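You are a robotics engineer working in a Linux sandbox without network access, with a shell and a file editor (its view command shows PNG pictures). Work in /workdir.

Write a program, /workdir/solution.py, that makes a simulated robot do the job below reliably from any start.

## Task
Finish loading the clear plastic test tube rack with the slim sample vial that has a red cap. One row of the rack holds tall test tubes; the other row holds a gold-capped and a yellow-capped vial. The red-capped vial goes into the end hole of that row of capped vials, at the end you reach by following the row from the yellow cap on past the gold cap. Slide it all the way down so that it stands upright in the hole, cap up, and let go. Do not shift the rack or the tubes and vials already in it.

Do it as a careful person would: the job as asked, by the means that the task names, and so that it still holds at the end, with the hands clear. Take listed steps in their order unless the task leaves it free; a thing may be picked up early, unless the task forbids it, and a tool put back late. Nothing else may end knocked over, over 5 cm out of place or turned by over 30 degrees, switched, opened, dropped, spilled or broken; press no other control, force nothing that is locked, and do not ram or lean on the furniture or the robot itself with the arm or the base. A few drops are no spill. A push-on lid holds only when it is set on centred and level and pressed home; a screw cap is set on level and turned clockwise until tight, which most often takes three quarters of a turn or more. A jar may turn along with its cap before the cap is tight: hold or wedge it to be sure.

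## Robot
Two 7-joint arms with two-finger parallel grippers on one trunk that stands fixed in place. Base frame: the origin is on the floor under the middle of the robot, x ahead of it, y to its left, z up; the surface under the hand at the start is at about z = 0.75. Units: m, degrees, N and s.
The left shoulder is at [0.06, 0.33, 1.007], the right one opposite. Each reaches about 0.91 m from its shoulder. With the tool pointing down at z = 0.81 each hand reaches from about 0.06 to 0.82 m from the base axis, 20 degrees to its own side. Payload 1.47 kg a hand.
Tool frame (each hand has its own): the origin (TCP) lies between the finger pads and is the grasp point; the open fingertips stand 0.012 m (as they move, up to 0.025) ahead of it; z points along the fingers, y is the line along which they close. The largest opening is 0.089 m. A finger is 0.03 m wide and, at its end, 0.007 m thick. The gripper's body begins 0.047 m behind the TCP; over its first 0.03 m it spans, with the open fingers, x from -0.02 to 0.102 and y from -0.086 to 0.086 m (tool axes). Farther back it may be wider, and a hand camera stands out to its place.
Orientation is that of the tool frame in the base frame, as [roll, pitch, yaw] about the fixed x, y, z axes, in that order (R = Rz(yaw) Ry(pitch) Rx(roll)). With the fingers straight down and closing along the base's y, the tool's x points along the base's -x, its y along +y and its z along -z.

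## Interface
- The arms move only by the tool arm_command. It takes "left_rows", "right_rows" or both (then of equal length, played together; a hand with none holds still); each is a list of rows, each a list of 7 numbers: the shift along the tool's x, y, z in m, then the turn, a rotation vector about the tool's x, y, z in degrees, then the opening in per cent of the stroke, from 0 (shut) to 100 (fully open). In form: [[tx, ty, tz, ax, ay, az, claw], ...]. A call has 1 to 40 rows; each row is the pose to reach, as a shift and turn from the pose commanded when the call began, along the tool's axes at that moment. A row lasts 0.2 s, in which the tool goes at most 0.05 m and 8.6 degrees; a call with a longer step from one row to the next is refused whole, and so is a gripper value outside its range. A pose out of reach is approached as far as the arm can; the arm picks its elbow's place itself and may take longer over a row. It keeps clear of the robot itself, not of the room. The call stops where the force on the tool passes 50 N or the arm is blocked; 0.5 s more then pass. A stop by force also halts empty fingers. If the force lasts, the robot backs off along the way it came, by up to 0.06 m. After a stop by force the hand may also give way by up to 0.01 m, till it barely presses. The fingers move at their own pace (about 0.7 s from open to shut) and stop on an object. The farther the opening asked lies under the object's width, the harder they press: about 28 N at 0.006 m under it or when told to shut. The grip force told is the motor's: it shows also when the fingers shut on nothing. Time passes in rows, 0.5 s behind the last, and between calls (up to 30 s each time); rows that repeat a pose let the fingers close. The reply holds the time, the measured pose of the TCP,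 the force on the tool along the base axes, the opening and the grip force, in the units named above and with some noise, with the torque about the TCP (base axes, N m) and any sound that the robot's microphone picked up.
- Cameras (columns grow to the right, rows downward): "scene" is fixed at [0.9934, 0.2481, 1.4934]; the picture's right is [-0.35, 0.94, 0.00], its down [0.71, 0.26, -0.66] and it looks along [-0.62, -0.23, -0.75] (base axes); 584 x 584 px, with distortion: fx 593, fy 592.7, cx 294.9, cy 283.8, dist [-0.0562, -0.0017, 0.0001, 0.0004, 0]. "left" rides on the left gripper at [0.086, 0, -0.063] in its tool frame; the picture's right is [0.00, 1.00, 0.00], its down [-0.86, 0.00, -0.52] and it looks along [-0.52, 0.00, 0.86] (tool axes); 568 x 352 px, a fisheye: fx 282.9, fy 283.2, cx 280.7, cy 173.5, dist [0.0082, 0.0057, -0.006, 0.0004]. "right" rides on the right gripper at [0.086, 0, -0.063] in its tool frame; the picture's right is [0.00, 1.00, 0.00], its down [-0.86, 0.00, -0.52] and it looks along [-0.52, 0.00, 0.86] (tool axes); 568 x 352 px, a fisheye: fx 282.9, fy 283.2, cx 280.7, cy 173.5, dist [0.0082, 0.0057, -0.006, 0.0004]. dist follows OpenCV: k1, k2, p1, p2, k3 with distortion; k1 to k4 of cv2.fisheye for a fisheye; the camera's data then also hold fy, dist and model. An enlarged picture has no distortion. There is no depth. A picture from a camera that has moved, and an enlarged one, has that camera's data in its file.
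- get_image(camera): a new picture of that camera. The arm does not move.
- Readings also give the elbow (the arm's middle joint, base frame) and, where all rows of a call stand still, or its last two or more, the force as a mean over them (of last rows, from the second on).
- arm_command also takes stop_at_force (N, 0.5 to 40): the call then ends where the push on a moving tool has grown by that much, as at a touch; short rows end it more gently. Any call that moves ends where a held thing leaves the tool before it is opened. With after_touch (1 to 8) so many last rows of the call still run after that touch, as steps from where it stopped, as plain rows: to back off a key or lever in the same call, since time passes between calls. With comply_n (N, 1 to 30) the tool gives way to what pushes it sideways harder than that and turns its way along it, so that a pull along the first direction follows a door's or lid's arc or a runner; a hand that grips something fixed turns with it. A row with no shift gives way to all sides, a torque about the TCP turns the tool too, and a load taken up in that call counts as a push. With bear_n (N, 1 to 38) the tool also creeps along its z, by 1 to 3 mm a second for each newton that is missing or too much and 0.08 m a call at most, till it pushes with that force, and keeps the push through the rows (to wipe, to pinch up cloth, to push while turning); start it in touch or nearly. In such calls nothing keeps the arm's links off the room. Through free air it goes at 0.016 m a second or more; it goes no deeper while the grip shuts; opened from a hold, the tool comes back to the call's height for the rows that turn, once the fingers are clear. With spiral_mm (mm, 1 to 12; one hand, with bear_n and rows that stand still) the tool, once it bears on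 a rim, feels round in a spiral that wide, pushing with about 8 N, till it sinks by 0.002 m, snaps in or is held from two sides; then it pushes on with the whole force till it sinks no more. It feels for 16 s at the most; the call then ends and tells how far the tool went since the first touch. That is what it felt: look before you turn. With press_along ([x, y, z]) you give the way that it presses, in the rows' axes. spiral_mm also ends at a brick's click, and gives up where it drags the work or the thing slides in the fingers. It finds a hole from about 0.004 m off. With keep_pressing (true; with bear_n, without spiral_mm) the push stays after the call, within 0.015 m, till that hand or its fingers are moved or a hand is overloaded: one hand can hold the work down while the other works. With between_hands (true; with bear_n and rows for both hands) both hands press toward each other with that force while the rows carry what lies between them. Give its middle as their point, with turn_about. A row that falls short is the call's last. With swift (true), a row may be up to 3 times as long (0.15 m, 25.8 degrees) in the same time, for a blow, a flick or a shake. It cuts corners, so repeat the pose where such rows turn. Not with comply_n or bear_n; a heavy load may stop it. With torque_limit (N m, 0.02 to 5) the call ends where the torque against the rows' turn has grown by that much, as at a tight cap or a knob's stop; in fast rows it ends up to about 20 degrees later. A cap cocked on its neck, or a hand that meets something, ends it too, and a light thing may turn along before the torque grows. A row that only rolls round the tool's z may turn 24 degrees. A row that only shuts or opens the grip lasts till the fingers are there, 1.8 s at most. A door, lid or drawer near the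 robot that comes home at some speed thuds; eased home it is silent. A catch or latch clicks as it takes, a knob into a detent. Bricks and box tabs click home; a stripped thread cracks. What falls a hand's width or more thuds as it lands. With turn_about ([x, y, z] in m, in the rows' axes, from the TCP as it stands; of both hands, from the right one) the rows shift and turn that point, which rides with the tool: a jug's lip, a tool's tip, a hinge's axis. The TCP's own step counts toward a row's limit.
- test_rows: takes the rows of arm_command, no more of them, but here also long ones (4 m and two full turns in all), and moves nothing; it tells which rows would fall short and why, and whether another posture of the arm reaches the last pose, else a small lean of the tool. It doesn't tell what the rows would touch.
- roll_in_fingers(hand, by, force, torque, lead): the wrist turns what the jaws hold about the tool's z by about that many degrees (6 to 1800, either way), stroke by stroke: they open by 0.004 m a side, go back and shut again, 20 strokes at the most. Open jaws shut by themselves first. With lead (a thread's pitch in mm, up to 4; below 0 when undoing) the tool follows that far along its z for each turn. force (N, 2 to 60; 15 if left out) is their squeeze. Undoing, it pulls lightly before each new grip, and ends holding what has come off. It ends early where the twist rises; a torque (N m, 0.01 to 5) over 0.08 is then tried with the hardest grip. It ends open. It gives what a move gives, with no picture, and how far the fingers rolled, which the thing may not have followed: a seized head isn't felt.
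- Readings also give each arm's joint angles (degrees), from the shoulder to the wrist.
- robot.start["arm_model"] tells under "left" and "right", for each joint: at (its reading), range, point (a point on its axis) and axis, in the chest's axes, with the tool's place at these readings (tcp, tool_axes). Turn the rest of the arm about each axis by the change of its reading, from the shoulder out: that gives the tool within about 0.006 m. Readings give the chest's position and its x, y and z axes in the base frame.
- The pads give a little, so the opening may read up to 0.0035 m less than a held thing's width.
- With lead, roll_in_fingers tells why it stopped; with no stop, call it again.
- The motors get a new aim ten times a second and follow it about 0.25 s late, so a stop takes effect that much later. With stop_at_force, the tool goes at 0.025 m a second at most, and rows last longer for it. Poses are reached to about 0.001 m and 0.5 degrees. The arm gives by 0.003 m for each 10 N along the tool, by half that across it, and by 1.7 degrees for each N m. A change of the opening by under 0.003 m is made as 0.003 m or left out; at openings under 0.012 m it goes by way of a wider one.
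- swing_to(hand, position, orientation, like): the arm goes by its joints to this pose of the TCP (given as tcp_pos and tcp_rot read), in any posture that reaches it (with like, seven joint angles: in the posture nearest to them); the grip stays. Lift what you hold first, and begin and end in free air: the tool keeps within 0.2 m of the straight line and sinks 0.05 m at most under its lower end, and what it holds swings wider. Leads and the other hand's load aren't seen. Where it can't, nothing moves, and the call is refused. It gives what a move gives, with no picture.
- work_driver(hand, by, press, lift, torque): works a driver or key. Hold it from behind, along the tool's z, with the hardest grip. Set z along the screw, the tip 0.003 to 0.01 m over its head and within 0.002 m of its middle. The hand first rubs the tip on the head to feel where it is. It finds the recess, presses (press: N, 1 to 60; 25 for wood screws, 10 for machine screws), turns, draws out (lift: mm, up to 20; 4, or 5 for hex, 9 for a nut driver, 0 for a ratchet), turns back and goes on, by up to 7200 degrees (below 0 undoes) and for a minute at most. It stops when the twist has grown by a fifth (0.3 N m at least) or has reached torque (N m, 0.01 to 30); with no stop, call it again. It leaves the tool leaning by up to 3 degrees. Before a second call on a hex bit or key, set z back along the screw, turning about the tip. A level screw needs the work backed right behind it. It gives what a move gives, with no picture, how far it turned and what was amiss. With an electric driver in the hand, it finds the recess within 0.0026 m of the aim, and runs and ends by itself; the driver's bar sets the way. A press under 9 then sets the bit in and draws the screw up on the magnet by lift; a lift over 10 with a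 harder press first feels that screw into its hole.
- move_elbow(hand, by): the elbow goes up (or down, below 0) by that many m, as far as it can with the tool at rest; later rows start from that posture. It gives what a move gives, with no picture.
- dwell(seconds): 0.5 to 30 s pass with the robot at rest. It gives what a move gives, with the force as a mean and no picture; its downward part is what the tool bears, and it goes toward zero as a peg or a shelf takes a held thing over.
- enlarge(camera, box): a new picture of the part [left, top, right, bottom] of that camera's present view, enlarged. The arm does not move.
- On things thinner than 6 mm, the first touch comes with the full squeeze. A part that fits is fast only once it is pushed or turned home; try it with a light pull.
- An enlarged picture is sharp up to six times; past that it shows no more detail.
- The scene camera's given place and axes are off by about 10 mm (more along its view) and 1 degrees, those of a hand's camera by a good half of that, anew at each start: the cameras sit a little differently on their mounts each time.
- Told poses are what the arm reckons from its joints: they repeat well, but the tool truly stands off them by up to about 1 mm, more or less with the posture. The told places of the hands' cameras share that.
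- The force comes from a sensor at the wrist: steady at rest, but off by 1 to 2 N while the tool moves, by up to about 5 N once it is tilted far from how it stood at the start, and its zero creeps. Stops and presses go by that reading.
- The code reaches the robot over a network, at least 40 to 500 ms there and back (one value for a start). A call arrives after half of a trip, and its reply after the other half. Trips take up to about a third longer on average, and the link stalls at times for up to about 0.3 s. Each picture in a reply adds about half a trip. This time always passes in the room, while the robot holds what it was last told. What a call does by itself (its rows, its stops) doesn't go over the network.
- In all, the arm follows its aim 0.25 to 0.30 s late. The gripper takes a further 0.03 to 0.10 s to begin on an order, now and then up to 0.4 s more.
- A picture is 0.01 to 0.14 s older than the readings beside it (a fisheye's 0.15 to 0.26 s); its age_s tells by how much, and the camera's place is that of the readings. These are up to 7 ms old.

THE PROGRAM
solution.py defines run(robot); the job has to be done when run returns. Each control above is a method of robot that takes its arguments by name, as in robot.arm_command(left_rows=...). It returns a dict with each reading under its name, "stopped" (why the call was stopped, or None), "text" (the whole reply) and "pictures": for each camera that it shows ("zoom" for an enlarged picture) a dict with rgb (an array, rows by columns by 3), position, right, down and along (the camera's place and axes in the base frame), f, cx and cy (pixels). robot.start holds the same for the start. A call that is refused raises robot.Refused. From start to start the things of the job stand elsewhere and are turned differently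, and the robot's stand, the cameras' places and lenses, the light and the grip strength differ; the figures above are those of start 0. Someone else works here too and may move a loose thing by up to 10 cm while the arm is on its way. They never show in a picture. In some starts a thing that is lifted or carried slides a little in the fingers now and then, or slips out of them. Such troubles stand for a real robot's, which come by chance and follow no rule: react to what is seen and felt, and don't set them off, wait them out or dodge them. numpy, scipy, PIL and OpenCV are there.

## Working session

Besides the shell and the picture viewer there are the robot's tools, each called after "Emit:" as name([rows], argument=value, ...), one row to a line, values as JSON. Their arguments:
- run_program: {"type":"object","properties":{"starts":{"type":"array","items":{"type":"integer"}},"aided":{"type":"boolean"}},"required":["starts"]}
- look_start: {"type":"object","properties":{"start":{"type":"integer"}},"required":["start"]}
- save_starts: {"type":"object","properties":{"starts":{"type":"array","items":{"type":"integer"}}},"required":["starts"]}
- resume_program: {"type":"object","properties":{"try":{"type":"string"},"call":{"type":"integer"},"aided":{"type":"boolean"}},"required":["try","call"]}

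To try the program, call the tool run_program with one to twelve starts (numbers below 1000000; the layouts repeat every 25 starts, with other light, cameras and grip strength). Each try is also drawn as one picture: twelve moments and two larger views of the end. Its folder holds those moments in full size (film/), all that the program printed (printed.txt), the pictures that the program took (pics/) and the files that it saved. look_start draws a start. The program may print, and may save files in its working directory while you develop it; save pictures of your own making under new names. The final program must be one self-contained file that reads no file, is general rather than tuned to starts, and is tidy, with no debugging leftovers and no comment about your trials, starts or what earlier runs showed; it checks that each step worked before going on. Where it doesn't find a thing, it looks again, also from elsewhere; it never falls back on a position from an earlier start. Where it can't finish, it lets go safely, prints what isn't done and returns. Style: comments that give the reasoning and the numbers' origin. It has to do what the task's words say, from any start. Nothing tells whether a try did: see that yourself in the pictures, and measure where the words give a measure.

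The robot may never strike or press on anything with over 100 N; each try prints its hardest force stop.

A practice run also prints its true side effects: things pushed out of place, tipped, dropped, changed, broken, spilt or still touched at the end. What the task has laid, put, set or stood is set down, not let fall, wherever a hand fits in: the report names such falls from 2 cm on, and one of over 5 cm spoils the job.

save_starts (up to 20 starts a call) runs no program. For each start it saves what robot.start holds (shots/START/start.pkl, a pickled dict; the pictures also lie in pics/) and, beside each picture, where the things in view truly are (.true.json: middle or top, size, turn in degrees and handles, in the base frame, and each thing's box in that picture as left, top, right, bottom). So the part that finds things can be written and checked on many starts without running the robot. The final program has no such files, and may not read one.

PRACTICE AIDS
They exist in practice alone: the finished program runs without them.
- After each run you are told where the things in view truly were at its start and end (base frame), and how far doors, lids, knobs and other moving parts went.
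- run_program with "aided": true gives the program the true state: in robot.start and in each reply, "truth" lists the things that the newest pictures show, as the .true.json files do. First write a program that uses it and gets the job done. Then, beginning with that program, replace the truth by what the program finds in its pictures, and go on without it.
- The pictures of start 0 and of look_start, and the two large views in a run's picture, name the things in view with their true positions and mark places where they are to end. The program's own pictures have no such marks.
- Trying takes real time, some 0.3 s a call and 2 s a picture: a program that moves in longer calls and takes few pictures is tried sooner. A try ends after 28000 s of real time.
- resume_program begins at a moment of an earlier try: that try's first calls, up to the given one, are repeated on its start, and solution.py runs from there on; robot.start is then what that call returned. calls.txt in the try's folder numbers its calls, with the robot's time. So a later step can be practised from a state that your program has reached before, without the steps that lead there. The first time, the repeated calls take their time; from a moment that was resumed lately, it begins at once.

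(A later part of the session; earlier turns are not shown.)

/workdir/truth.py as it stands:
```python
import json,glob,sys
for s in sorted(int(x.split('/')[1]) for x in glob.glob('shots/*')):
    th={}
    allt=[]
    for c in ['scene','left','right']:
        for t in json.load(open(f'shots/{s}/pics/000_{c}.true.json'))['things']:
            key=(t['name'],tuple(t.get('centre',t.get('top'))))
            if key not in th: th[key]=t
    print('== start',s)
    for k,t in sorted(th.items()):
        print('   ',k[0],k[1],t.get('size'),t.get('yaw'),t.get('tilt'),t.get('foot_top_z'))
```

```bash
cd /workdir; python3 truth.py | grep -E "==|hole|red-capped|rack|dropper|wide sample cap \(0.7[27]" | awk '{printf "%s", $0; if ($0 ~ /XXXX/) print ""; else print ""}' | cut -c1-120; python3 - <<'E'
import pickle
for s in range(25):
    d=pickle.load(open(f'/workdir/shots/{s}/start.pkl','rb'))
    p=d['pictures']
    print(s,d['right_tcp_pos'],d['right_tcp_rot'],d['left_tcp_pos'],d['right_joint angles'],p['scene']['position'],p['scene']['f'],p['scene']['rgb'].shape,p['right']['f'],p['right']['rgb'].shape,p['right']['model'])
E
```

```text
== start 0
    front left rack hole (0.774, 0.04, 0.757) [0.017, 0.017] 86.0 None None
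    red-capped sample vial (0.569, -0.051, 0.789) [0.013, 0.013, 0.079] -73.0 0 [0.75, 0.829]
    wide sample cap (0.777, 0.09, 0.82) [0.016, 0.016, 0.02] 90.0 0 [0.81, 0.83]
== start 1
    front left rack hole (0.724, 0.04, 0.757) [0.017, 0.017] 86.0 None None
    red-capped sample vial (0.372, -0.048, 0.789) [0.013, 0.013, 0.079] -155.0 0 [0.75, 0.829]
== start 2
    front left rack hole (0.724, 0.04, 0.757) [0.017, 0.017] 86.0 None None
    red-capped sample vial (0.381, -0.04, 0.789) [0.013, 0.013, 0.079] 136.0 0 [0.75, 0.829]
== start 3
    front left rack hole (0.724, 0.04, 0.757) [0.017, 0.017] 86.0 None None
    red-capped sample vial (0.375, -0.02, 0.789) [0.013, 0.013, 0.079] -46.0 0 [0.75, 0.829]
    test tube rack (0.713, 0.104, 0.786) [0.169, 0.07, 0.072] 86.0 0 [0.75, 0.822]
    wide sample cap (0.727, 0.09, 0.82) [0.016, 0.016, 0.02] 90.0 0 [0.81, 0.83]
== start 4
    front left rack hole (0.724, 0.09, 0.757) [0.017, 0.017] 86.0 None None
    red-capped sample vial (0.388, 0.031, 0.789) [0.013, 0.013, 0.079] -49.0 0 [0.75, 0.829]
    wide sample cap (0.727, 0.14, 0.82) [0.016, 0.016, 0.02] 90.0 0 [0.81, 0.83]
== start 5
    front left rack hole (0.774, -0.01, 0.757) [0.017, 0.017] 86.0 None None
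    red-capped sample vial (0.572, -0.046, 0.789) [0.013, 0.013, 0.079] 45.0 0 [0.75, 0.829]
    wide sample cap (0.777, 0.04, 0.82) [0.016, 0.016, 0.02] 90.0 0 [0.81, 0.83]
== start 6
    front left rack hole (0.724, 0.09, 0.757) [0.017, 0.017] 86.0 None None
    red-capped sample vial (0.392, 0.038, 0.789) [0.013, 0.013, 0.079] 149.0 0 [0.75, 0.829]
    test tube rack (0.713, 0.154, 0.786) [0.169, 0.07, 0.072] 86.0 0 [0.75, 0.822]
    wide sample cap (0.727, 0.14, 0.82) [0.016, 0.016, 0.02] 90.0 0 [0.81, 0.83]
== start 7
    front left rack hole (0.774, 0.04, 0.757) [0.017, 0.017] 86.0 None None
    red-capped sample vial (0.529, -0.05, 0.789) [0.013, 0.013, 0.079] 0.0 0 [0.75, 0.829]
== start 8
    front left rack hole (0.724, 0.04, 0.757) [0.017, 0.017] 86.0 None None
    red-capped sample vial (0.449, -0.041, 0.789) [0.013, 0.013, 0.079] -85.0 0 [0.75, 0.829]
    test tube rack (0.713, 0.104, 0.786) [0.169, 0.07, 0.072] 86.0 0 [0.75, 0.822]
    wide sample cap (0.727, 0.09, 0.82) [0.016, 0.016, 0.02] 90.0 0 [0.81, 0.83]
== start 9
    front left rack hole (0.724, -0.01, 0.757) [0.017, 0.017] 86.0 None None
    red-capped sample vial (0.521, -0.092, 0.789) [0.013, 0.013, 0.079] -160.0 0 [0.75, 0.829]
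== start 10
    front left rack hole (0.724, 0.04, 0.757) [0.017, 0.017] 86.0 None None
    red-capped sample vial (0.532, -0.03, 0.789) [0.013, 0.013, 0.079] -36.0 0 [0.75, 0.829]
== start 11
    dropper cap (0.747, -0.05, 0.806) [0.021, 0.021, 0.096] 125.0 0 [0.758, 0.854]
    front left rack hole (0.724, -0.01, 0.757) [0.017, 0.017] 86.0 None None
    red-capped sample vial (0.435, -0.033, 0.789) [0.013, 0.013, 0.079] -49.0 0 [0.75, 0.829]
== start 12
    front left rack hole (0.774, 0.04, 0.757) [0.017, 0.017] 86.0 None None
    red-capped sample vial (0.403, -0.052, 0.789) [0.013, 0.013, 0.079] -110.0 0 [0.75, 0.829]
== start 13
    front left rack hole (0.724, 0.04, 0.757) [0.017, 0.017] 86.0 None None
    red-capped sample vial (0.496, -0.006, 0.789) [0.013, 0.013, 0.079] 148.0 0 [0.75, 0.829]
    test tube rack (0.713, 0.104, 0.786) [0.169, 0.07, 0.072] 86.0 0 [0.75, 0.822]
    wide sample cap (0.727, 0.09, 0.82) [0.016, 0.016, 0.02] 90.0 0 [0.81, 0.83]
== start 14
    front left rack hole (0.774, -0.01, 0.757) [0.017, 0.017] 86.0 None None
    red-capped sample vial (0.388, -0.066, 0.789) [0.013, 0.013, 0.079] -154.0 0 [0.75, 0.829]
    wide sample cap (0.777, 0.04, 0.82) [0.016, 0.016, 0.02] 90.0 0 [0.81, 0.83]
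== start 15
    front left rack hole (0.724, -0.01, 0.757) [0.017, 0.017] 86.0 None None
    red-capped sample vial (0.365, -0.083, 0.789) [0.013, 0.013, 0.079] 117.0 0 [0.75, 0.829]
    wide sample cap (0.727, 0.04, 0.82) [0.016, 0.016, 0.02] 90.0 0 [0.81, 0.83]
== start 16
    front left rack hole (0.774, 0.04, 0.757) [0.017, 0.017] 86.0 None None
    red-capped sample vial (0.474, -0.047, 0.789) [0.013, 0.013, 0.079] 165.0 0 [0.75, 0.829]
== start 17
    front left rack hole (0.774, 0.09, 0.757) [0.017, 0.017] 86.0 None None
    red-capped sample vial (0.553, 0.062, 0.789) [0.013, 0.013, 0.079] 130.0 0 [0.75, 0.829]
== start 18
    front left rack hole (0.724, -0.01, 0.757) [0.017, 0.017] 86.0 None None
    red-capped sample vial (0.413, -0.104, 0.789) [0.013, 0.013, 0.079] 133.0 0 [0.75, 0.829]
    test tube rack (0.713, 0.054, 0.786) [0.169, 0.07, 0.072] 86.0 0 [0.75, 0.822]
    wide sample cap (0.727, 0.04, 0.82) [0.016, 0.016, 0.02] 90.0 0 [0.81, 0.83]
== start 19
    front left rack hole (0.774, 0.04, 0.757) [0.017, 0.017] 86.0 None None
    red-capped sample vial (0.417, -0.047, 0.789) [0.013, 0.013, 0.079] -136.0 0 [0.75, 0.829]
== start 20
    front left rack hole (0.774, 0.04, 0.757) [0.017, 0.017] 86.0 None None
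    red-capped sample vial (0.412, -0.016, 0.789) [0.013, 0.013, 0.079] 4.0 0 [0.75, 0.829]
    test tube rack (0.763, 0.104, 0.786) [0.169, 0.07, 0.072] 86.0 0 [0.75, 0.822]
    wide sample cap (0.777, 0.09, 0.82) [0.016, 0.016, 0.02] 90.0 0 [0.81, 0.83]
== start 21
    front left rack hole (0.724, 0.04, 0.757) [0.017, 0.017] 86.0 None None
    red-capped sample vial (0.526, 0.013, 0.789) [0.013, 0.013, 0.079] -91.0 0 [0.75, 0.829]
    wide sample cap (0.727, 0.09, 0.82) [0.016, 0.016, 0.02] 90.0 0 [0.81, 0.83]
== start 22
    dropper cap (0.747, 0.0, 0.806) [0.021, 0.021, 0.096] 125.0 0 [0.758, 0.854]
    front left rack hole (0.724, 0.04, 0.757) [0.017, 0.017] 86.0 None None
    red-capped sample vial (0.333, -0.024, 0.789) [0.013, 0.013, 0.079] 37.0 0 [0.75, 0.829]
== start 23
    front left rack hole (0.724, 0.09, 0.757) [0.017, 0.017] 86.0 None None
    red-capped sample vial (0.322, 0.0, 0.789) [0.013, 0.013, 0.079] -90.0 0 [0.75, 0.829]
    test tube rack (0.713, 0.154, 0.786) [0.169, 0.07, 0.072] 86.0 0 [0.75, 0.822]
    wide sample cap (0.727, 0.14, 0.82) [0.016, 0.016, 0.02] 90.0 0 [0.81, 0.83]
== start 24
    front left rack hole (0.724, 0.09, 0.757) [0.017, 0.017] 86.0 None None
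    red-capped sample vial (0.496, 0.054, 0.789) [0.013, 0.013, 0.079] 97.0 0 [0.75, 0.829]
    wide sample cap (0.727, 0.14, 0.82) [0.016, 0.016, 0.02] 90.0 0 [0.81, 0.83]
0 [0.3633, -0.1468, 1.1008] [180.0, 0.0, -180.0] [0.4115, 0.2113, 1.0536] [57.7, -25.6, -20.1, 117.9, -8.6, 86.4, -140.1] [0.9934 0.2481 1.4934] 593.0 (584, 584, 3) 282.9 (352, 568, 3) fisheye
1 [0.3526, -0.1699, 1.1113] [-179.9, 0.1, -179.9] [0.3661, 0.1377, 1.0917] [63.9, -31.1, -24.8, 118.7, -12.6, 90.0, -137.8] [ 1.0395 -0.2015  1.4126] 600.8 (584, 584, 3) 282.9 (352, 568, 3) fisheye
2 [0.4446, -0.2351, 1.0837] [-179.8, 0.0, 179.9] [0.3509, 0.174, 1.1043] [96.5, -42.1, -56.7, 111.8, -34.2, 93.9, -134.4] [0.978  0.0511 1.5103] 556.3 (584, 584, 3) 282.9 (352, 568, 3) fisheye
3 [0.4187, -0.1966, 1.078] [-180.0, 0.0, -180.0] [0.4353, 0.1576, 1.073] [81.0, -30.2, -46.2, 116.6, -21.4, 85.7, -139.4] [0.8861 0.3056 1.5026] 595.3 (584, 584, 3) 282.9 (352, 568, 3) fisheye
4 [0.3721, -0.1225, 1.072] [-179.8, 0.0, -179.9] [0.402, 0.2288, 1.0987] [61.8, -22.1, -22.8, 119.6, -8.7, 81.2, -138.2] [0.8451 0.3825 1.525 ] 616.2 (584, 584, 3) 282.9 (352, 568, 3) fisheye
5 [0.4176, -0.201, 1.042] [-179.9, 0.1, -180.0] [0.4414, 0.1384, 1.0632] [80.9, -32.1, -48.0, 122.9, -23.7, 80.7, -138.3] [ 1.0493 -0.2557  1.4263] 641.6 (584, 584, 3) 282.9 (352, 568, 3) fisheye
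6 [0.3748, -0.1128, 1.1025] [-179.9, 0.0, 180.0] [0.4223, 0.2569, 1.0243] [55.5, -19.1, -16.9, 113.0, -5.6, 85.4, -140.0] [0.9468 0.3359 1.4738] 586.2 (584, 584, 3) 282.9 (352, 568, 3) fisheye
7 [0.4172, -0.2016, 1.0774] [179.9, 0.1, 180.0] [0.3492, 0.1769, 1.1082] [80.3, -31.2, -45.8, 117.3, -21.8, 85.8, -139.4] [1.2292 0.4816 1.6327] 747.3 (584, 584, 3) 282.9 (352, 568, 3) fisheye
8 [0.4323, -0.1686, 1.0618] [-179.7, 0.3, 179.7] [0.4251, 0.1831, 1.0429] [84.5, -24.7, -49.6, 115.7, -19.2, 81.4, -139.1] [ 1.3447 -0.4069  1.4778] 747.3 (584, 584, 3) 282.9 (352, 568, 3) fisheye
9 [0.3618, -0.1493, 1.1027] [-180.0, 0.0, -179.9] [0.3628, 0.1475, 1.1084] [57.3, -26.0, -19.9, 117.8, -8.6, 86.8, -140.4] [1.1181 0.1148 1.3167] 643.5 (584, 584, 3) 282.9 (352, 568, 3) fisheye
10 [0.4183, -0.1992, 1.0302] [-180.0, 0.0, -180.0] [0.3651, 0.1412, 1.112] [80.1, -31.3, -48.3, 124.5, -23.3, 78.5, -138.7] [ 1.3716 -0.376   1.4917] 747.3 (584, 584, 3) 282.9 (352, 568, 3) fisheye
11 [0.4326, -0.1643, 1.031] [180.0, 0.0, -179.9] [0.3658, 0.1392, 1.1023] [82.8, -23.1, -50.0, 120.1, -18.0, 75.9, -140.4] [ 1.0734 -0.2359  1.3383] 618.9 (584, 584, 3) 282.9 (352, 568, 3) fisheye
12 [0.4118, -0.2111, 1.0764] [-179.9, 0.0, -179.9] [0.3721, 0.1229, 1.112] [79.2, -33.1, -44.9, 118.6, -22.8, 86.6, -139.3] [ 1.158  -0.1607  1.3438] 606.4 (584, 584, 3) 282.9 (352, 568, 3) fisheye
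13 [0.4267, -0.1803, 1.0595] [-180.0, 0.0, 180.0] [0.4652, 0.1719, 1.0657] [83.2, -27.4, -48.8, 117.5, -20.5, 81.8, -139.1] [0.9183 0.0017 1.5465] 593.4 (584, 584, 3) 282.9 (352, 568, 3) fisheye
14 [0.3527, -0.1696, 1.1062] [179.9, 0.1, 180.0] [0.4262, 0.1801, 1.0485] [61.4, -30.8, -23.4, 119.8, -11.7, 88.8, -138.7] [1.0939 0.2677 1.3663] 604.9 (584, 584, 3) 282.9 (352, 568, 3) fisheye
15 [0.339, -0.1966, 1.1141] [180.0, 0.0, 180.0] [0.3721, 0.1225, 1.0862] [63.6, -36.5, -25.0, 121.2, -14.6, 92.6, -137.6] [1.0635 0.1097 1.39  ] 584.5 (584, 584, 3) 282.9 (352, 568, 3) fisheye
16 [0.4095, -0.2148, 1.0413] [-179.9, 0.0, 180.0] [0.4156, 0.2046, 1.0839] [78.8, -35.0, -46.6, 124.8, -25.0, 81.8, -138.2] [ 0.7127 -0.6463  1.3157] 675.5 (584, 584, 3) 282.9 (352, 568, 3) fisheye
17 [0.3792, -0.0974, 1.0867] [-180.0, 0.0, -179.9] [0.3782, 0.2661, 1.0915] [47.9, -16.4, -10.0, 113.9, -2.8, 82.3, -141.3] [1.035  0.3075 1.4426] 609.7 (584, 584, 3) 282.9 (352, 568, 3) fisheye
18 [0.4104, -0.215, 1.0689] [-180.0, 0.0, 179.9] [0.4416, 0.1386, 1.0294] [78.7, -34.1, -45.0, 120.2, -23.5, 85.7, -139.1] [0.6593 0.3557 1.5733] 618.2 (584, 584, 3) 282.9 (352, 568, 3) fisheye
19 [0.4363, -0.2337, 1.048] [-180.0, 0.0, -180.0] [0.3719, 0.1222, 1.1058] [94.7, -44.7, -57.1, 118.9, -36.2, 89.5, -132.6] [1.2275 0.4255 2.2126] 747.3 (584, 584, 3) 282.9 (352, 568, 3) fisheye
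20 [0.4308, -0.1684, 1.025] [-180.0, 0.0, -179.9] [0.4393, 0.1466, 1.0283] [82.6, -24.1, -50.2, 121.6, -18.9, 75.2, -140.0] [ 1.083  -0.0925  1.4488] 564.9 (584, 584, 3) 282.9 (352, 568, 3) fisheye
21 [0.361, -0.1518, 1.1099] [-180.0, 0.1, 180.0] [0.3654, 0.1417, 1.0827] [58.9, -26.5, -21.0, 116.8, -9.2, 88.1, -139.8] [0.9397 0.3636 1.3973] 618.5 (584, 584, 3) 282.9 (352, 568, 3) fisheye
22 [0.4359, -0.1561, 1.0623] [180.0, 0.1, 180.0] [0.355, 0.1655, 1.1121] [85.8, -22.2, -50.7, 114.1, -17.3, 80.7, -139.9] [0.9633 0.3809 1.8864] 747.3 (584, 584, 3) 282.9 (352, 568, 3) fisheye
23 [0.3749, -0.113, 1.0834] [-180.0, 0.0, -180.0] [0.4568, 0.2757, 1.0238] [58.3, -19.9, -19.4, 116.5, -6.6, 82.4, -139.2] [ 1.0523 -0.1224  1.385 ] 588.1 (584, 584, 3) 282.9 (352, 568, 3) fisheye
24 [0.3714, -0.1232, 1.0985] [-179.9, 0.0, -179.9] [0.3897, 0.2493, 1.0835] [59.3, -21.6, -20.4, 115.2, -7.5, 85.2, -139.2] [0.9156 0.4788 1.3812] 654.1 (584, 584, 3) 282.9 (352, 568, 3) fisheye
```

```bash
cd /workdir; cat > kin.py <<'E'
import pickle, numpy as np
from scipy.spatial.transform import Rotation as Rot
from scipy.optimize import least_squares
S=pickle.load(open('/workdir/shots/0/start.pkl','rb'))
def fk(q,hand='right',all_=False):
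    m=S['arm_model'][hand]
    R=np.eye(3);t=np.zeros(3);pts=[]
    for i in range(7):
        p=R@np.array(m['point'][i])+t; a=R@np.array(m['axis'][i]); a/=np.linalg.norm(a)
        pts.append(p+[0,0,1.007])
        Q=Rot.from_rotvec(a*np.radians(q[i]-m['at'][i])).as_matrix()
        R=Q@R; t=Q@(t-p)+p
    P=R@np.array(m['tcp'])+t+[0,0,1.007]; A=R@np.array(m['tool_axes']).T
    return (P,A,pts) if all_ else (P,A)
def ori(az,tilt):
    # fingers point along heading az, tilt from straight down; camera on the lower side
    return (Rot.from_euler('z',az,degrees=True)*Rot.from_euler('y',-tilt,degrees=True)*Rot.from_euler('y',180,degrees=True)).as_matrix()
def ik(P,A,q0=None,hand='right'):
    m=S['arm_model'][hand]
    q0=np.array(m['at'] if q0 is None else q0); rg=np.array(m['range'])
    def r(q):
        p,a=fk(q,hand)
        return np.r_[(p-P)*1000,Rot.from_matrix(a@A.T).as_rotvec()*300,(q-q0)*1e-3]
    s=least_squares(r,q0,bounds=(rg[:,0]+2,rg[:,1]-2))
    return s.x,np.linalg.norm(s.fun[:6])
if __name__=='__main__':
    np.set_printoptions(precision=0,suppress=True,linewidth=150)
    print(np.round(ori(0,0),2),np.round(ori(0,45),2)*100)
    for h in [(0.774,0.09),(0.724,-0.01)]:
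      for z in (0.85,0.95):
        for tilt in (30,35,40,45,50):
            for az in (30,45,55,65):
                q,e=ik(np.array([*h,z]),ori(az,tilt))
                print(h,z,tilt,az,round(e,1),q)
E
python3 kin.py
```

```text
[[-1.  0.  0.]
 [ 0.  1.  0.]
 [-0.  0. -1.]] [[-71.   0.  71.]
 [  0. 100.   0.]
 [-71.   0. -71.]]
(0.774, 0.09) 0.85 30 30 0.0 [  25.   68.   14.   42.  -18.   41. -173.]
(0.774, 0.09) 0.85 30 45 14.1 [   3.   87.   87.   46.  -90.   59. -173.]
(0.774, 0.09) 0.85 30 55 47.3 [  -4.   86.   85.   58.  -90.   55. -173.]
(0.774, 0.09) 0.85 30 65 84.5 [  -8.   84.   82.   67.  -90.   51. -173.]
(0.774, 0.09) 0.85 35 30 0.0 [  26.   63.    9.   54.  -13.   29. -173.]
(0.774, 0.09) 0.85 35 45 4.7 [   1.   88.   86.   49.  -90.   53. -173.]
(0.774, 0.09) 0.85 35 55 40.3 [  -6.   87.   83.   61.  -90.   49. -173.]
(0.774, 0.09) 0.85 35 65 79.0 [ -10.   85.   80.   69.  -90.   45. -173.]
(0.774, 0.09) 0.85 40 30 0.0 [  27.   60.    5.   62.  -11.   18. -173.]
(0.774, 0.09) 0.85 40 45 0.0 [   0.   79.   65.   54.  -71.   37. -173.]
(0.774, 0.09) 0.85 40 55 34.2 [  -8.   87.   82.   63.  -90.   43. -173.]
(0.774, 0.09) 0.85 40 65 74.1 [ -11.   85.   78.   70.  -90.   38. -173.]
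(0.774, 0.09) 0.85 45 30 0.0 [  28.   59.    4.   67.  -11.    9. -171.]
(0.774, 0.09) 0.85 45 45 0.0 [   1.   73.   51.   60.  -59.   23. -173.]
(0.774, 0.09) 0.85 45 55 29.1 [  -9.   88.   80.   64.  -90.   36. -173.]
(0.774, 0.09) 0.85 45 65 69.9 [ -12.   85.   76.   71.  -90.   32. -173.]
(0.774, 0.09) 0.85 50 30 0.0 [  27.   59.    2.   70.  -17.    0. -165.]
(0.774, 0.09) 0.85 50 45 0.0 [   2.   71.   43.   64.  -53.   11. -173.]
(0.774, 0.09) 0.85 50 55 24.8 [ -10.   89.   78.   65.  -90.   29. -173.]
(0.774, 0.09) 0.85 50 65 66.3 [ -13.   86.   74.   72.  -90.   25. -173.]
(0.774, 0.09) 0.95 30 30 1.4 [  24.   71.   31.   23.  -32.   59. -173.]
(0.774, 0.09) 0.95 30 45 21.5 [   4.   81.   93.   45.  -90.   67. -173.]
(0.774, 0.09) 0.95 30 55 53.9 [  -4.   81.   93.   57.  -90.   65. -173.]
(0.774, 0.09) 0.95 30 65 91.3 [  -8.   81.   92.   66.  -90.   61. -173.]
(0.774, 0.09) 0.95 35 30 0.0 [  24.   57.   14.   48.  -16.   41. -173.]
(0.774, 0.09) 0.95 35 45 10.6 [   2.   82.   93.   48.  -90.   62. -173.]
(0.774, 0.09) 0.95 35 55 45.7 [  -6.   82.   93.   60.  -90.   59. -173.]
(0.774, 0.09) 0.95 35 65 84.8 [ -10.   81.   91.   69.  -90.   56. -173.]
(0.774, 0.09) 0.95 40 30 0.0 [  25.   53.    9.   59.  -13.   29. -173.]
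(0.774, 0.09) 0.95 40 45 1.1 [  -1.   83.   92.   52.  -90.   56. -173.]
(0.774, 0.09) 0.95 40 55 38.5 [  -8.   83.   91.   63.  -90.   53. -173.]
(0.774, 0.09) 0.95 40 65 79.1 [ -12.   82.   90.   71.  -90.   49. -173.]
(0.774, 0.09) 0.95 45 30 0.0 [  26.   50.    6.   66.  -11.   19. -173.]
(0.774, 0.09) 0.95 45 45 0.0 [  -2.   69.   64.   59.  -64.   36. -173.]
(0.774, 0.09) 0.95 45 55 32.4 [ -10.   83.   90.   65.  -90.   47. -173.]
(0.774, 0.09) 0.95 45 65 74.1 [ -14.   83.   88.   72.  -90.   43. -173.]
(0.774, 0.09) 0.95 50 30 0.0 [  28.   49.    3.   71.  -10.   10. -173.]
(0.774, 0.09) 0.95 50 45 0.0 [  -2.   65.   54.   65.  -55.   23. -173.]
(0.774, 0.09) 0.95 50 55 27.1 [ -12.   84.   88.   67.  -90.   40. -173.]
(0.774, 0.09) 0.95 50 65 69.7 [ -15.   83.   86.   74.  -90.   36. -173.]
(0.724, -0.01) 0.85 30 30 0.0 [  11.   44.   17.   87.  -19.   21. -173.]
(0.724, -0.01) 0.85 30 45 0.0 [ -16.   62.   58.   81.  -58.   37. -173.]
(0.724, -0.01) 0.85 30 55 23.8 [ -25.   85.   87.   82.  -90.   58. -173.]
(0.724, -0.01) 0.85 30 65 65.7 [ -27.   83.   84.   88.  -90.   53. -173.]
(0.724, -0.01) 0.85 35 30 0.0 [  13.   43.   14.   92.  -18.   12. -173.]
(0.724, -0.01) 0.85 35 45 0.0 [ -16.   59.   52.   86.  -55.   26. -173.]
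(0.724, -0.01) 0.85 35 55 19.7 [ -27.   85.   85.   85.  -90.   50. -173.]
(0.724, -0.01) 0.85 35 65 62.3 [ -29.   82.   81.   90.  -90.   45. -173.]
(0.724, -0.01) 0.85 40 30 0.0 [  15.   42.   11.   96.  -17.    3. -173.]
(0.724, -0.01) 0.85 40 45 0.0 [ -15.   56.   47.   90.  -53.   16. -173.]
(0.724, -0.01) 0.85 40 55 16.1 [ -29.   85.   82.   87.  -90.   42. -173.]
(0.724, -0.01) 0.85 40 65 59.2 [ -31.   82.   79.   92.  -90.   37. -173.]
(0.724, -0.01) 0.85 45 30 0.0 [  16.   43.    8.   98.  -24.   -5. -166.]
(0.724, -0.01) 0.85 45 45 0.0 [ -13.   54.   41.   93.  -51.    6. -173.]
(0.724, -0.01) 0.85 45 55 12.8 [ -31.   85.   79.   89.  -90.   34. -173.]
(0.724, -0.01) 0.85 45 65 56.3 [ -32.   81.   75.   93.  -90.   29. -173.]
(0.724, -0.01) 0.85 50 30 0.0 [  20.   44.    0.   99.  -30.  -15. -157.]
(0.724, -0.01) 0.85 50 45 0.0 [ -11.   53.   36.   95.  -49.   -4. -173.]
(0.724, -0.01) 0.85 50 55 0.0 [ 24.  69. -33.  49. -92. -52. -85.]
(0.724, -0.01) 0.85 50 65 14.2 [ 18.  80. -39.  27. -90. -61. -81.]
(0.724, -0.01) 0.95 30 30 0.0 [   6.   37.   26.   83.  -21.   34. -173.]
(0.724, -0.01) 0.95 30 45 0.0 [ -20.   62.   74.   77.  -63.   53. -173.]
(0.724, -0.01) 0.95 30 55 29.1 [ -24.   84.  100.   80.  -90.   70. -173.]
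(0.724, -0.01) 0.95 30 65 71.9 [ -27.   83.   99.   86.  -90.   67. -173.]
(0.724, -0.01) 0.95 35 30 0.0 [   7.   35.   23.   89.  -20.   24. -173.]
(0.724, -0.01) 0.95 35 45 0.0 [ -22.   58.   68.   83.  -58.   41. -173.]
(0.724, -0.01) 0.95 35 55 24.4 [ -27.   84.   98.   84.  -90.   64. -173.]
(0.724, -0.01) 0.95 35 65 68.2 [ -29.   83.   97.   89.  -90.   60. -173.]
(0.724, -0.01) 0.95 40 30 0.0 [   8.   33.   20.   94.  -19.   15. -173.]
(0.724, -0.01) 0.95 40 45 0.0 [ -23.   54.   63.   88.  -55.   30. -173.]
(0.724, -0.01) 0.95 40 55 20.4 [ -30.   84.   96.   87.  -90.   56. -173.]
(0.724, -0.01) 0.95 40 65 64.8 [ -32.   83.   95.   91.  -90.   53. -173.]
(0.724, -0.01) 0.95 45 30 0.0 [  10.   32.   16.   98.  -18.    6. -173.]
(0.724, -0.01) 0.95 45 45 0.0 [ -23.   51.   59.   92.  -53.   20. -173.]
(0.724, -0.01) 0.95 45 55 16.8 [ -32.   85.   94.   89.  -90.   49. -173.]
(0.724, -0.01) 0.95 45 65 61.8 [ -34.   83.   92.   93.  -90.   45. -173.]
(0.724, -0.01) 0.95 50 30 0.0 [  12.   32.   13.  101.  -19.   -3. -171.]
(0.724, -0.01) 0.95 50 45 0.0 [ -22.   49.   54.   95.  -51.   10. -173.]
(0.724, -0.01) 0.95 50 55 13.6 [ -34.   84.   91.   91.  -90.   41. -173.]
(0.724, -0.01) 0.95 50 65 58.9 [ -35.   83.   89.   95.  -90.   37. -173.]
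```

```bash
cd /workdir; cat > base.py <<'E'
import pickle, numpy as np, cv2
from scipy.spatial.transform import Rotation as Rot
def ori(az,tilt):
    # fingers point along heading az, tilted from straight down; camera on the upper side
    return (Rot.from_euler('z',az,degrees=True)*Rot.from_euler('y',-tilt,degrees=True)*Rot.from_euler('x',180,degrees=True)).as_matrix()
def rpy(R): return Rot.from_matrix(R).as_euler('xyz',degrees=True).tolist()
class Arm:
    def __init__(s,robot,hand='right'):
        s.r=robot; s.h=hand; s.last=robot.start; s.claw=100; s.log=[]
    def pose(s):
        return np.array(s.last[s.h+'_tcp_pos']),Rot.from_euler('xyz',s.last[s.h+'_tcp_rot'],degrees=True).as_matrix()
    def rows(s,P,R,step=0.03,turn=7):
        p,r=s.pose(); d=r.T@(np.array(P)-p); v=Rot.from_matrix(r.T@R).as_rotvec(degrees=True)
        n=int(max(1,np.ceil(np.linalg.norm(d)/step),np.ceil(np.linalg.norm(v)/turn)))
        return [[*(d*i/n).tolist(),*(v*i/n).tolist(),s.claw] for i in range(1,n+1)]
    def go(s,P,R,step=0.03,**k):
        s.last=s.r.arm_command(**{s.h+'_rows':s.rows(P,R,step)},**k)
        p,r=s.pose()
        print('go',np.round(P,4),'err',np.round((p-P)*1000,1),np.round(Rot.from_matrix(r@R.T).as_rotvec(degrees=True),2),s.last[s.h+'_joint angles'],s.last['stopped'],s.last[s.h+'_force'],list(s.last.get('pictures',{})))
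    def swing(s,P,R,like=None):
        k={} if like is None else dict(like=like)
        s.last=s.r.swing_to(hand=s.h,position=list(map(float,P)),orientation=rpy(R),**k)
        print('swing',s.last['text'])
    def grip(s,w):
        s.claw=float(np.clip(w/0.0887*100,0,100))
        s.last=s.r.arm_command(**{s.h+'_rows':[[0,0,0,0,0,0,s.claw]]})
        print('grip',s.last[s.h+'_gripper_width'],s.last[s.h+'_gripper_force'])
    def snap(s,name,cam=None,box=None):
        cam=cam or s.h
        o=s.r.get_image(camera=cam) if box is None else s.r.enlarge(camera=cam,box=[int(b) for b in box])
        s.last=o
        s.log.append((name,dict(o)))
        pickle.dump(s.log,open('log.pkl','wb'))
        p=list(o['pictures'].values())[0]
        cv2.imwrite(f'x_{name}.png',p['rgb'][...,::-1])
        return p
def proj(p,X):
    d=np.array(X)-p['position']; x,y,z=d@p['right'],d@p['down'],d@p['along']
    if p.get('model')=='fisheye':
        r=np.hypot(x,y); th=np.arctan2(r,z); k=p['dist']; t=th*(1+k[0]*th**2+k[1]*th**4+k[2]*th**6+k[3]*th**8)
        return np.array([p['cx']+p['f']*t*x/r,p['cy']+p['fy']*t*y/r])
    x,y=x/z,y/z
    if 'dist' in p:
        r2=x*x+y*y; k=p['dist']; g=1+k[0]*r2+k[1]*r2*r2; x,y=x*g,y*g
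    return np.array([p['cx']+p['f']*x,p['cy']+p.get('fy',p['f'])*y])
def boxat(p,X,hw,hh=None):
    u=proj(p,X); hh=hh or hw
    return [u[0]-hw,u[1]-hh,u[0]+hw,u[1]+hh]
E
cp base.py solution.py; cat >> solution.py <<'E'
def run(robot):
    a=Arm(robot)
    T={t['name']:t for t in robot.start['truth']}
    print(robot.start['truth'])
    H=np.array([0.774,0.04,0.757]); V=np.array([0.569,-0.051,0.841])
    a.swing([0.45,-0.1,1.0],ori(0,0),like=[30,0,0,110,0,70,0])
    a.grip(0.014)
    sc=robot.start['pictures']['scene']
    a.snap('scene0','scene')
    a.snap('fing','scene',boxat(sc,[0.45,-0.1,1.05],90))
    a.go([0.45,-0.1,1.0],ori(100,0))
    a.snap('fing2','scene',boxat(sc,[0.45,-0.1,1.05],90))
    a.go([0.5,-0.1,1.0],ori(30,40))
    a.grip(0.0887)
    a.go(V+[0,0,0.06],ori(17,40))
    p=a.snap('v1'); 
    q=a.snap('v1z',box=boxat(p,V,47,47)); print({k:v for k,v in q.items() if k!='rgb'},q['rgb'].shape)
    a.go(V+[0,0,0.15],ori(17,40))
    a.go(H+[0,0,0.24],ori(40,40))
    p=a.snap('r1'); q=a.snap('r1z',box=boxat(p,H+[-0.01,0.06,0.08],140,140)); print({k:v for k,v in q.items() if k!='rgb'},q['rgb'].shape)
    q=a.snap('r1zz',box=boxat(p,H+[0,0,0.045],47,30)); print({k:v for k,v in q.items() if k!='rgb'},q['rgb'].shape)
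    a.snap('scene1','scene')
    a.snap('scene1z','scene',boxat(sc,H+[-0.01,0.06,0.06],90))
    a.snap('scene1zz','scene',boxat(sc,H+[0,0.0,0.04],48))
    print(a.last['text'])
E
```

```text
(no output)
```

Emit:
run_program(starts=[0], aided=true)

```text
start 0: the program crashed; ended at 6 s after 4 calls; force stops 0; side effects: none; picture: runs/003_start0/film.png
truly, at the start (base frame, m): red-capped sample vial middle [0.569, -0.051, 0.789], turned -73.0 degrees; front left rack hole top [0.774, 0.04, 0.757], turned 86.0 degrees; square sample cap middle [0.569, -0.051, 0.831], turned -73.0 degrees; test tube middle [0.753, 0.167, 0.832], turned 90.0 degrees; test tube middle [0.752, 0.142, 0.832], turned 90.0 degrees; test tube middle [0.75, 0.117, 0.832], turned 90.0 degrees; large storage basket middle [0.626, 0.482, 0.83], turned 89.0 degrees; test tube middle [0.748, 0.092, 0.832], turned 90.0 degrees; white wiping cloth middle [0.625, 0.42, 0.754], its own corners [[0.688, 0.364, 0.754], [0.67, 0.492, 0.754], [0.561, 0.477, 0.754], [0.579, 0.348, 0.755]], 100% lying open; test tube middle [0.746, 0.067, 0.832], turned 90.0 degrees; square sample cap middle [0.781, 0.14, 0.842], turned 86.0 degrees; toner cap middle [0.751, -0.264, 0.918], turned 178.0 degrees; wide sample cap middle [0.777, 0.09, 0.82], turned 90.0 degrees
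truly, at the end (base frame, m): red-capped sample vial middle [0.569, -0.051, 0.789], turned -73.0 degrees; front left rack hole top [0.774, 0.04, 0.757], turned 86.0 degrees; square sample cap middle [0.569, -0.051, 0.831], turned -73.0 degrees; toner cap middle [0.751, -0.264, 0.918], turned 178.0 degrees; flacon cap middle [0.733, -0.071, 0.764], turned 84.0 degrees; flacon cap middle [0.729, -0.179, 0.764], turned 93.0 degrees; test tube middle [0.746, 0.067, 0.832], turned 90.0 degrees; toner bottle middle [0.751, -0.264, 0.835], turned 178.0 degrees; test tube middle [0.748, 0.092, 0.832], turned 90.0 degrees; dropper cap middle [0.797, 0.0, 0.806], turned 125.0 degrees; sample cap middle [0.783, -0.239, 0.815], turned 90.0 degrees; test tube middle [0.75, 0.117, 0.832], turned 90.0 degrees; test tube middle [0.753, 0.167, 0.832], turned 90.0 degrees; test tube middle [0.752, 0.142, 0.832], turned 90.0 degrees; large storage basket middle [0.626, 0.482, 0.83], turned 89.0 degrees; black perfume flacon middle [0.786, -0.077, 0.764], turned 84.0 degrees
7, 0.907]}, {'name': 'white wiping cloth', 'centre': [0.625, 0.42, 0.754], 'corners': [[0.561, 0.477, 0.754], [0.579, 0.348, 0.755], [0.688, 0.364, 0.754], [0.67, 0.492, 0.754]], 'top_z': 0.755, 'own_corners': [[0.688, 0.364, 0.754], [0.67, 0.492, 0.754], [0.561, 0.477, 0.754], [0.579, 0.348, 0.755]], 'lies_open': 1.0}, {'name': 'test tube', 'centre': [0.746, 0.067, 0.832], 'size': [0.015, 0.015, 0.15], 'yaw': 90.0, 'tilt': 0, 'foot_top_z': [0.757, 0.907]}, {'name': 'square sample cap', 'centre': [0.781, 0.14, 0.842], 'size': [0.014, 0.014, 0.02], 'yaw': 86.0, 'tilt': 0, 'foot_top_z': [0.832, 0.852]}, {'name': 'toner cap', 'centre': [0.751, -0.264, 0.918], 'size': [0.028, 0.028, 0.022], 'yaw': 178.0, 'tilt': 0, 'foot_top_z':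 [0.907, 0.929]}, {'name': 'wide sample cap', 'centre': [0.777, 0.09, 0.82], 'size': [0.016, 0.016, 0.02], 'yaw': 90.0, 'tilt': 0, 'foot_top_z': [0.81, 0.83]}]
swing t: 4.1
left_tcp_pos: [0.4115, 0.2113, 1.0536]
left_tcp_rot: [180.0, 0.0, 180.0]
left_force: [-0.1, -0.2, 0.3]
left_ft_torque: [0.02, -0.01, 0.0]
left_gripper_width: 0.0887
left_gripper_force: 0.0
left_joint angles: [37.6, -22.1, -15.7, 123.6, -6.0, 77.8, -155.7]
left_elbow: [0.0189, 0.38, 1.2979]
right_tcp_pos: [0.4501, -0.1006, 1.0003]
right_tcp_rot: [-179.9, 0.1, 0.1]
right_force: [0.0, 0.1, 0.0]
right_ft_torque: [-0.02, 0.0, 0.0]
right_gripper_width: 0.0887
right_gripper_force: 0.0
right_joint angles: [9.5, -4.7, 20.3, 116.3, 1.9, 68.1, 28.8]
right_elbow: [0.0821, -0.3079, 1.3031]
chest position: [-0.0, -0.0, 1.007]
chest axes: [[1.0, 0.0, 0.0], [0.0, 1.0, 0.0], [0.0, 0.0, 1.0]]
grip 0.0135 0.1
Traceback (most recent call last):
  File "solution.py", line 59, in run
    a.go([0.45,-0.1,1.0],ori(100,0))
    ~~~~^^^^^^^^^^^^^^^^^^^^^^^^^^^^
  File "solution.py", line 17, in go
    s.last=s.r.arm_command(**{s.h+'_rows':s.rows(P,R,step)},**k)
                                          ~~~~~~^^^^^^^^^^
  File "solution.py", line 13, in rows
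    p,r=s.pose(); d=r.T@(np.array(P)-p); v=Rot.from_matrix(r.T@R).as_rotvec(degrees=True)
        ~~~~~~^^
  File "solution.py", line 11, in pose
    return np.array(s.last[s.h+'_tcp_pos']),Rot.from_euler('xyz',s.last[s.h+'_tcp_rot'],degrees=True).as_matrix()
                    ~~~~~~^^^^^^^^^^^^^^^^
KeyError: 'right_tcp_pos'
```

```bash
cd /workdir; sed -i 's/        s.last=o$/        if s.h+"_tcp_pos" in o: s.last=o\n        o=dict(o); o["pose"]=s.pose()/' base.py solution.py; sed -i "s/    print(robot.start\['truth'\])//" solution.py; ls -R runs/003_start0 | head -40; cat runs/003_start0/calls.txt
```

```text
runs/003_start0:
calls.txt
film
film.png
log.pkl
pics
printed.txt
solution.py
x_fing.png
x_scene0.png

runs/003_start0/film:
00_0s.png
01_0s.png
02_6s.png
03_6s.png
04_6s.png
05_6s.png
06_6s.png
07_6s.png
08_6s.png
09_6s.png
10_6s.png
11_6s.png

runs/003_start0/pics:
000_left.json
000_left.png
000_right.json
000_right.png
000_scene.json
000_scene.png
004_scene.json
004_scene.png
005_zoom.json
005_zoom.png
1 4.1 s swing_to
2 5.6 s arm_command
3 5.7 s get_image
4 6.0 s enlarge
```

Emit:
run_program(starts=[0], aided=true)

```text
start 0: the program ran to its end; ended at 22 s after 19 calls; force stops 0; side effects: none; picture: runs/004_start0/film.png
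truly, at the start (base frame, m): red-capped sample vial middle [0.569, -0.051, 0.789], turned -73.0 degrees; front left rack hole top [0.774, 0.04, 0.757], turned 86.0 degrees; square sample cap middle [0.569, -0.051, 0.831], turned -73.0 degrees; test tube middle [0.753, 0.167, 0.832], turned 90.0 degrees; test tube middle [0.752, 0.142, 0.832], turned 90.0 degrees; test tube middle [0.75, 0.117, 0.832], turned 90.0 degrees; large storage basket middle [0.626, 0.482, 0.83], turned 89.0 degrees; test tube middle [0.748, 0.092, 0.832], turned 90.0 degrees; white wiping cloth middle [0.625, 0.42, 0.754], its own corners [[0.688, 0.364, 0.754], [0.67, 0.492, 0.754], [0.561, 0.477, 0.754], [0.579, 0.348, 0.755]], 100% lying open; test tube middle [0.746, 0.067, 0.832], turned 90.0 degrees; square sample cap middle [0.781, 0.14, 0.842], turned 86.0 degrees; toner cap middle [0.751, -0.264, 0.918], turned 178.0 degrees; wide sample cap middle [0.777, 0.09, 0.82], turned 90.0 degrees
truly, at the end (base frame, m): red-capped sample vial middle [0.569, -0.051, 0.789], turned -73.0 degrees; front left rack hole top [0.774, 0.04, 0.757], turned 86.0 degrees; test tube middle [0.746, 0.067, 0.832], turned 90.0 degrees; test tube middle [0.748, 0.092, 0.832], turned 90.0 degrees; dropper cap middle [0.797, 0.0, 0.806], turned 125.0 degrees; wide sample cap middle [0.777, 0.09, 0.82], turned 90.0 degrees; dropper cap middle [0.816, 0.035, 0.804], turned 120.0 degrees; square sample cap middle [0.781, 0.14, 0.842], turned 86.0 degrees; test tube middle [0.75, 0.117, 0.832], turned 90.0 degrees; test tube middle [0.752, 0.142, 0.832], turned 90.0 degrees; test tube middle [0.753, 0.167, 0.832], turned 90.0 degrees; gold-capped sample vial middle [0.777, 0.09, 0.787], turned 90.0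 degrees; test tube rack middle [0.763, 0.104, 0.786], turned 86.0 degrees; dropper bottle middle [0.816, 0.035, 0.783], turned 120.0 degrees; dropper bottle middle [0.797, 0.0, 0.785], turned 125.0 degrees; yellow-capped sample vial middle [0.781, 0.14, 0.798], turned 86.0 degrees
]
right_ft_torque: [-0.02, 0.0, 0.0]
right_gripper_width: 0.0887
right_gripper_force: 0.0
right_joint angles: [9.5, -4.7, 20.3, 116.3, 1.9, 68.1, 28.8]
right_elbow: [0.0821, -0.3079, 1.3031]
chest position: [-0.0, -0.0, 1.007]
chest axes: [[1.0, 0.0, 0.0], [0.0, 1.0, 0.0], [0.0, 0.0, 1.0]]
grip 0.0135 0.1
go [ 0.45 -0.1   1.  ] err [0.  0.5 0.4] [ 0.   0.  -0.2] [13.5, -4.5, 16.6, 116.2, 1.3, 68.1, -70.3] None [0.0, 0.0, 0.2] []
go [ 0.5 -0.1  1. ] err [-0.4  0.1 -0.5] [ 0.03 -0.21  0.24] [9.5, -17.0, 20.5, 145.6, 27.4, 11.2, -24.1] None [-0.5, 0.0, -0.3] []
grip 0.0887 0.0
go [ 0.569 -0.051  0.901] err [ 1.  -0.2  0.3] [-0.12 -0.14 -0.33] [-22.2, 18.3, 49.5, 124.7, -84.3, 16.6, 81.9] None [-0.7, 0.8, -0.2] []
{'position': array([ 0.5927, -0.0444,  1.0047]), 'right': array([ 0.2849, -0.9586,  0.0035]), 'down': array([-0.947 , -0.282 , -0.1537]), 'along': array([ 0.1484,  0.0405, -0.9881]), 'f': 1522.7, 'cx': 299.7, 'cy': -208.4, 'age_s': 0.181} (568, 568, 3)
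go [ 0.569 -0.051  0.991] err [ 0.2 -0.7 -0.2] [0.19 0.16 0.09] [-39.1, 2.7, 66.9, 127.9, -37.2, 14.2, 43.2] None [-0.5, 0.1, 0.0] []
go [0.774 0.04  0.997] err [-0.5  0.6 -0.1] [-0.3  -0.12  0.04] [-4.4, 57.7, 56.9, 62.3, -50.3, 41.1, 6.4] None [-0.7, 0.4, 0.2] []
{'position': array([0.7915, 0.0567, 1.1   ]), 'right': array([ 0.6409, -0.7677,  0.0057]), 'down': array([-0.7579, -0.6339, -0.154 ]), 'along': array([ 0.1218,  0.0943, -0.9881]), 'f': 421.4, 'cx': 418.6, 'cy': 196.2, 'age_s': 0.175} (568, 568, 3)
{'position': array([0.7916, 0.0564, 1.1003]), 'right': array([ 0.6403, -0.768 ,  0.0061]), 'down': array([-0.7582, -0.6335, -0.1546]), 'along': array([ 0.1226,  0.0944, -0.9879]), 'f': 1629.9, 'cx': 287.9, 'cy': -106.8, 'age_s': 0.186} (568, 568, 3)
t: 20.8
left_tcp_pos: [0.4114, 0.2112, 1.0537]
left_tcp_rot: [180.0, 0.1, 180.0]
left_force: [-0.1, -0.1, 0.2]
left_ft_torque: [0.01, -0.01, 0.0]
left_gripper_width: 0.0887
left_gripper_force: 0.1
left_joint angles: [37.6, -22.1, -15.7, 123.6, -6.0, 77.8, -155.7]
left_elbow: [0.0189, 0.38, 1.2979]
right_tcp_pos: [0.7735, 0.0406, 0.9969]
right_tcp_rot: [179.6, -39.9, 40.3]
right_force: [-0.7, 0.4, 0.2]
right_ft_torque: [-0.04, -0.08, -0.06]
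right_gripper_width: 0.0887
right_gripper_force: 0.0
right_joint angles: [-4.4, 57.7, 56.9, 62.3, -50.3, 41.1, 6.4]
right_elbow: [0.326, -0.3071, 1.1389]
right joints allow a turn about the tool's z of: [210.0, -180.0]
chest position: [-0.0, -0.0, 1.007]
chest axes: [[1.0, 0.0, 0.0], [0.0, 1.0, 0.0], [0.0, 0.0, 1.0]]
```

```bash
cd /workdir; cat > mont.py <<'E'
import sys
from PIL import Image, ImageDraw
out=sys.argv[1]; cols=int(sys.argv[2]); fs=sys.argv[3:]
ims=[Image.open(f).convert('RGB') for f in fs]
w=max(i.width for i in ims); h=max(i.height for i in ims)
W=Image.new('RGB',(w*cols,h*((len(ims)+cols-1)//cols)))
for k,i in enumerate(ims):
    ImageDraw.Draw(i).text((3,3),'/'.join(fs[k].split('/')[-2:]),fill=(0,255,0))
    W.paste(i,((k%cols)*w,(k//cols)*h))
W.save(out)
E
cd runs/004_start0; python3 ../../mont.py ../../pics/a.png 3 x_fing.png x_fing2.png x_v1.png x_v1z.png x_r1.png x_scene1.png;  python3 ../../mont.py ../../pics/b.png 2 x_r1z.png x_r1zz.png x_scene1z.png x_scene1zz.png
```

```text
(no output)
```

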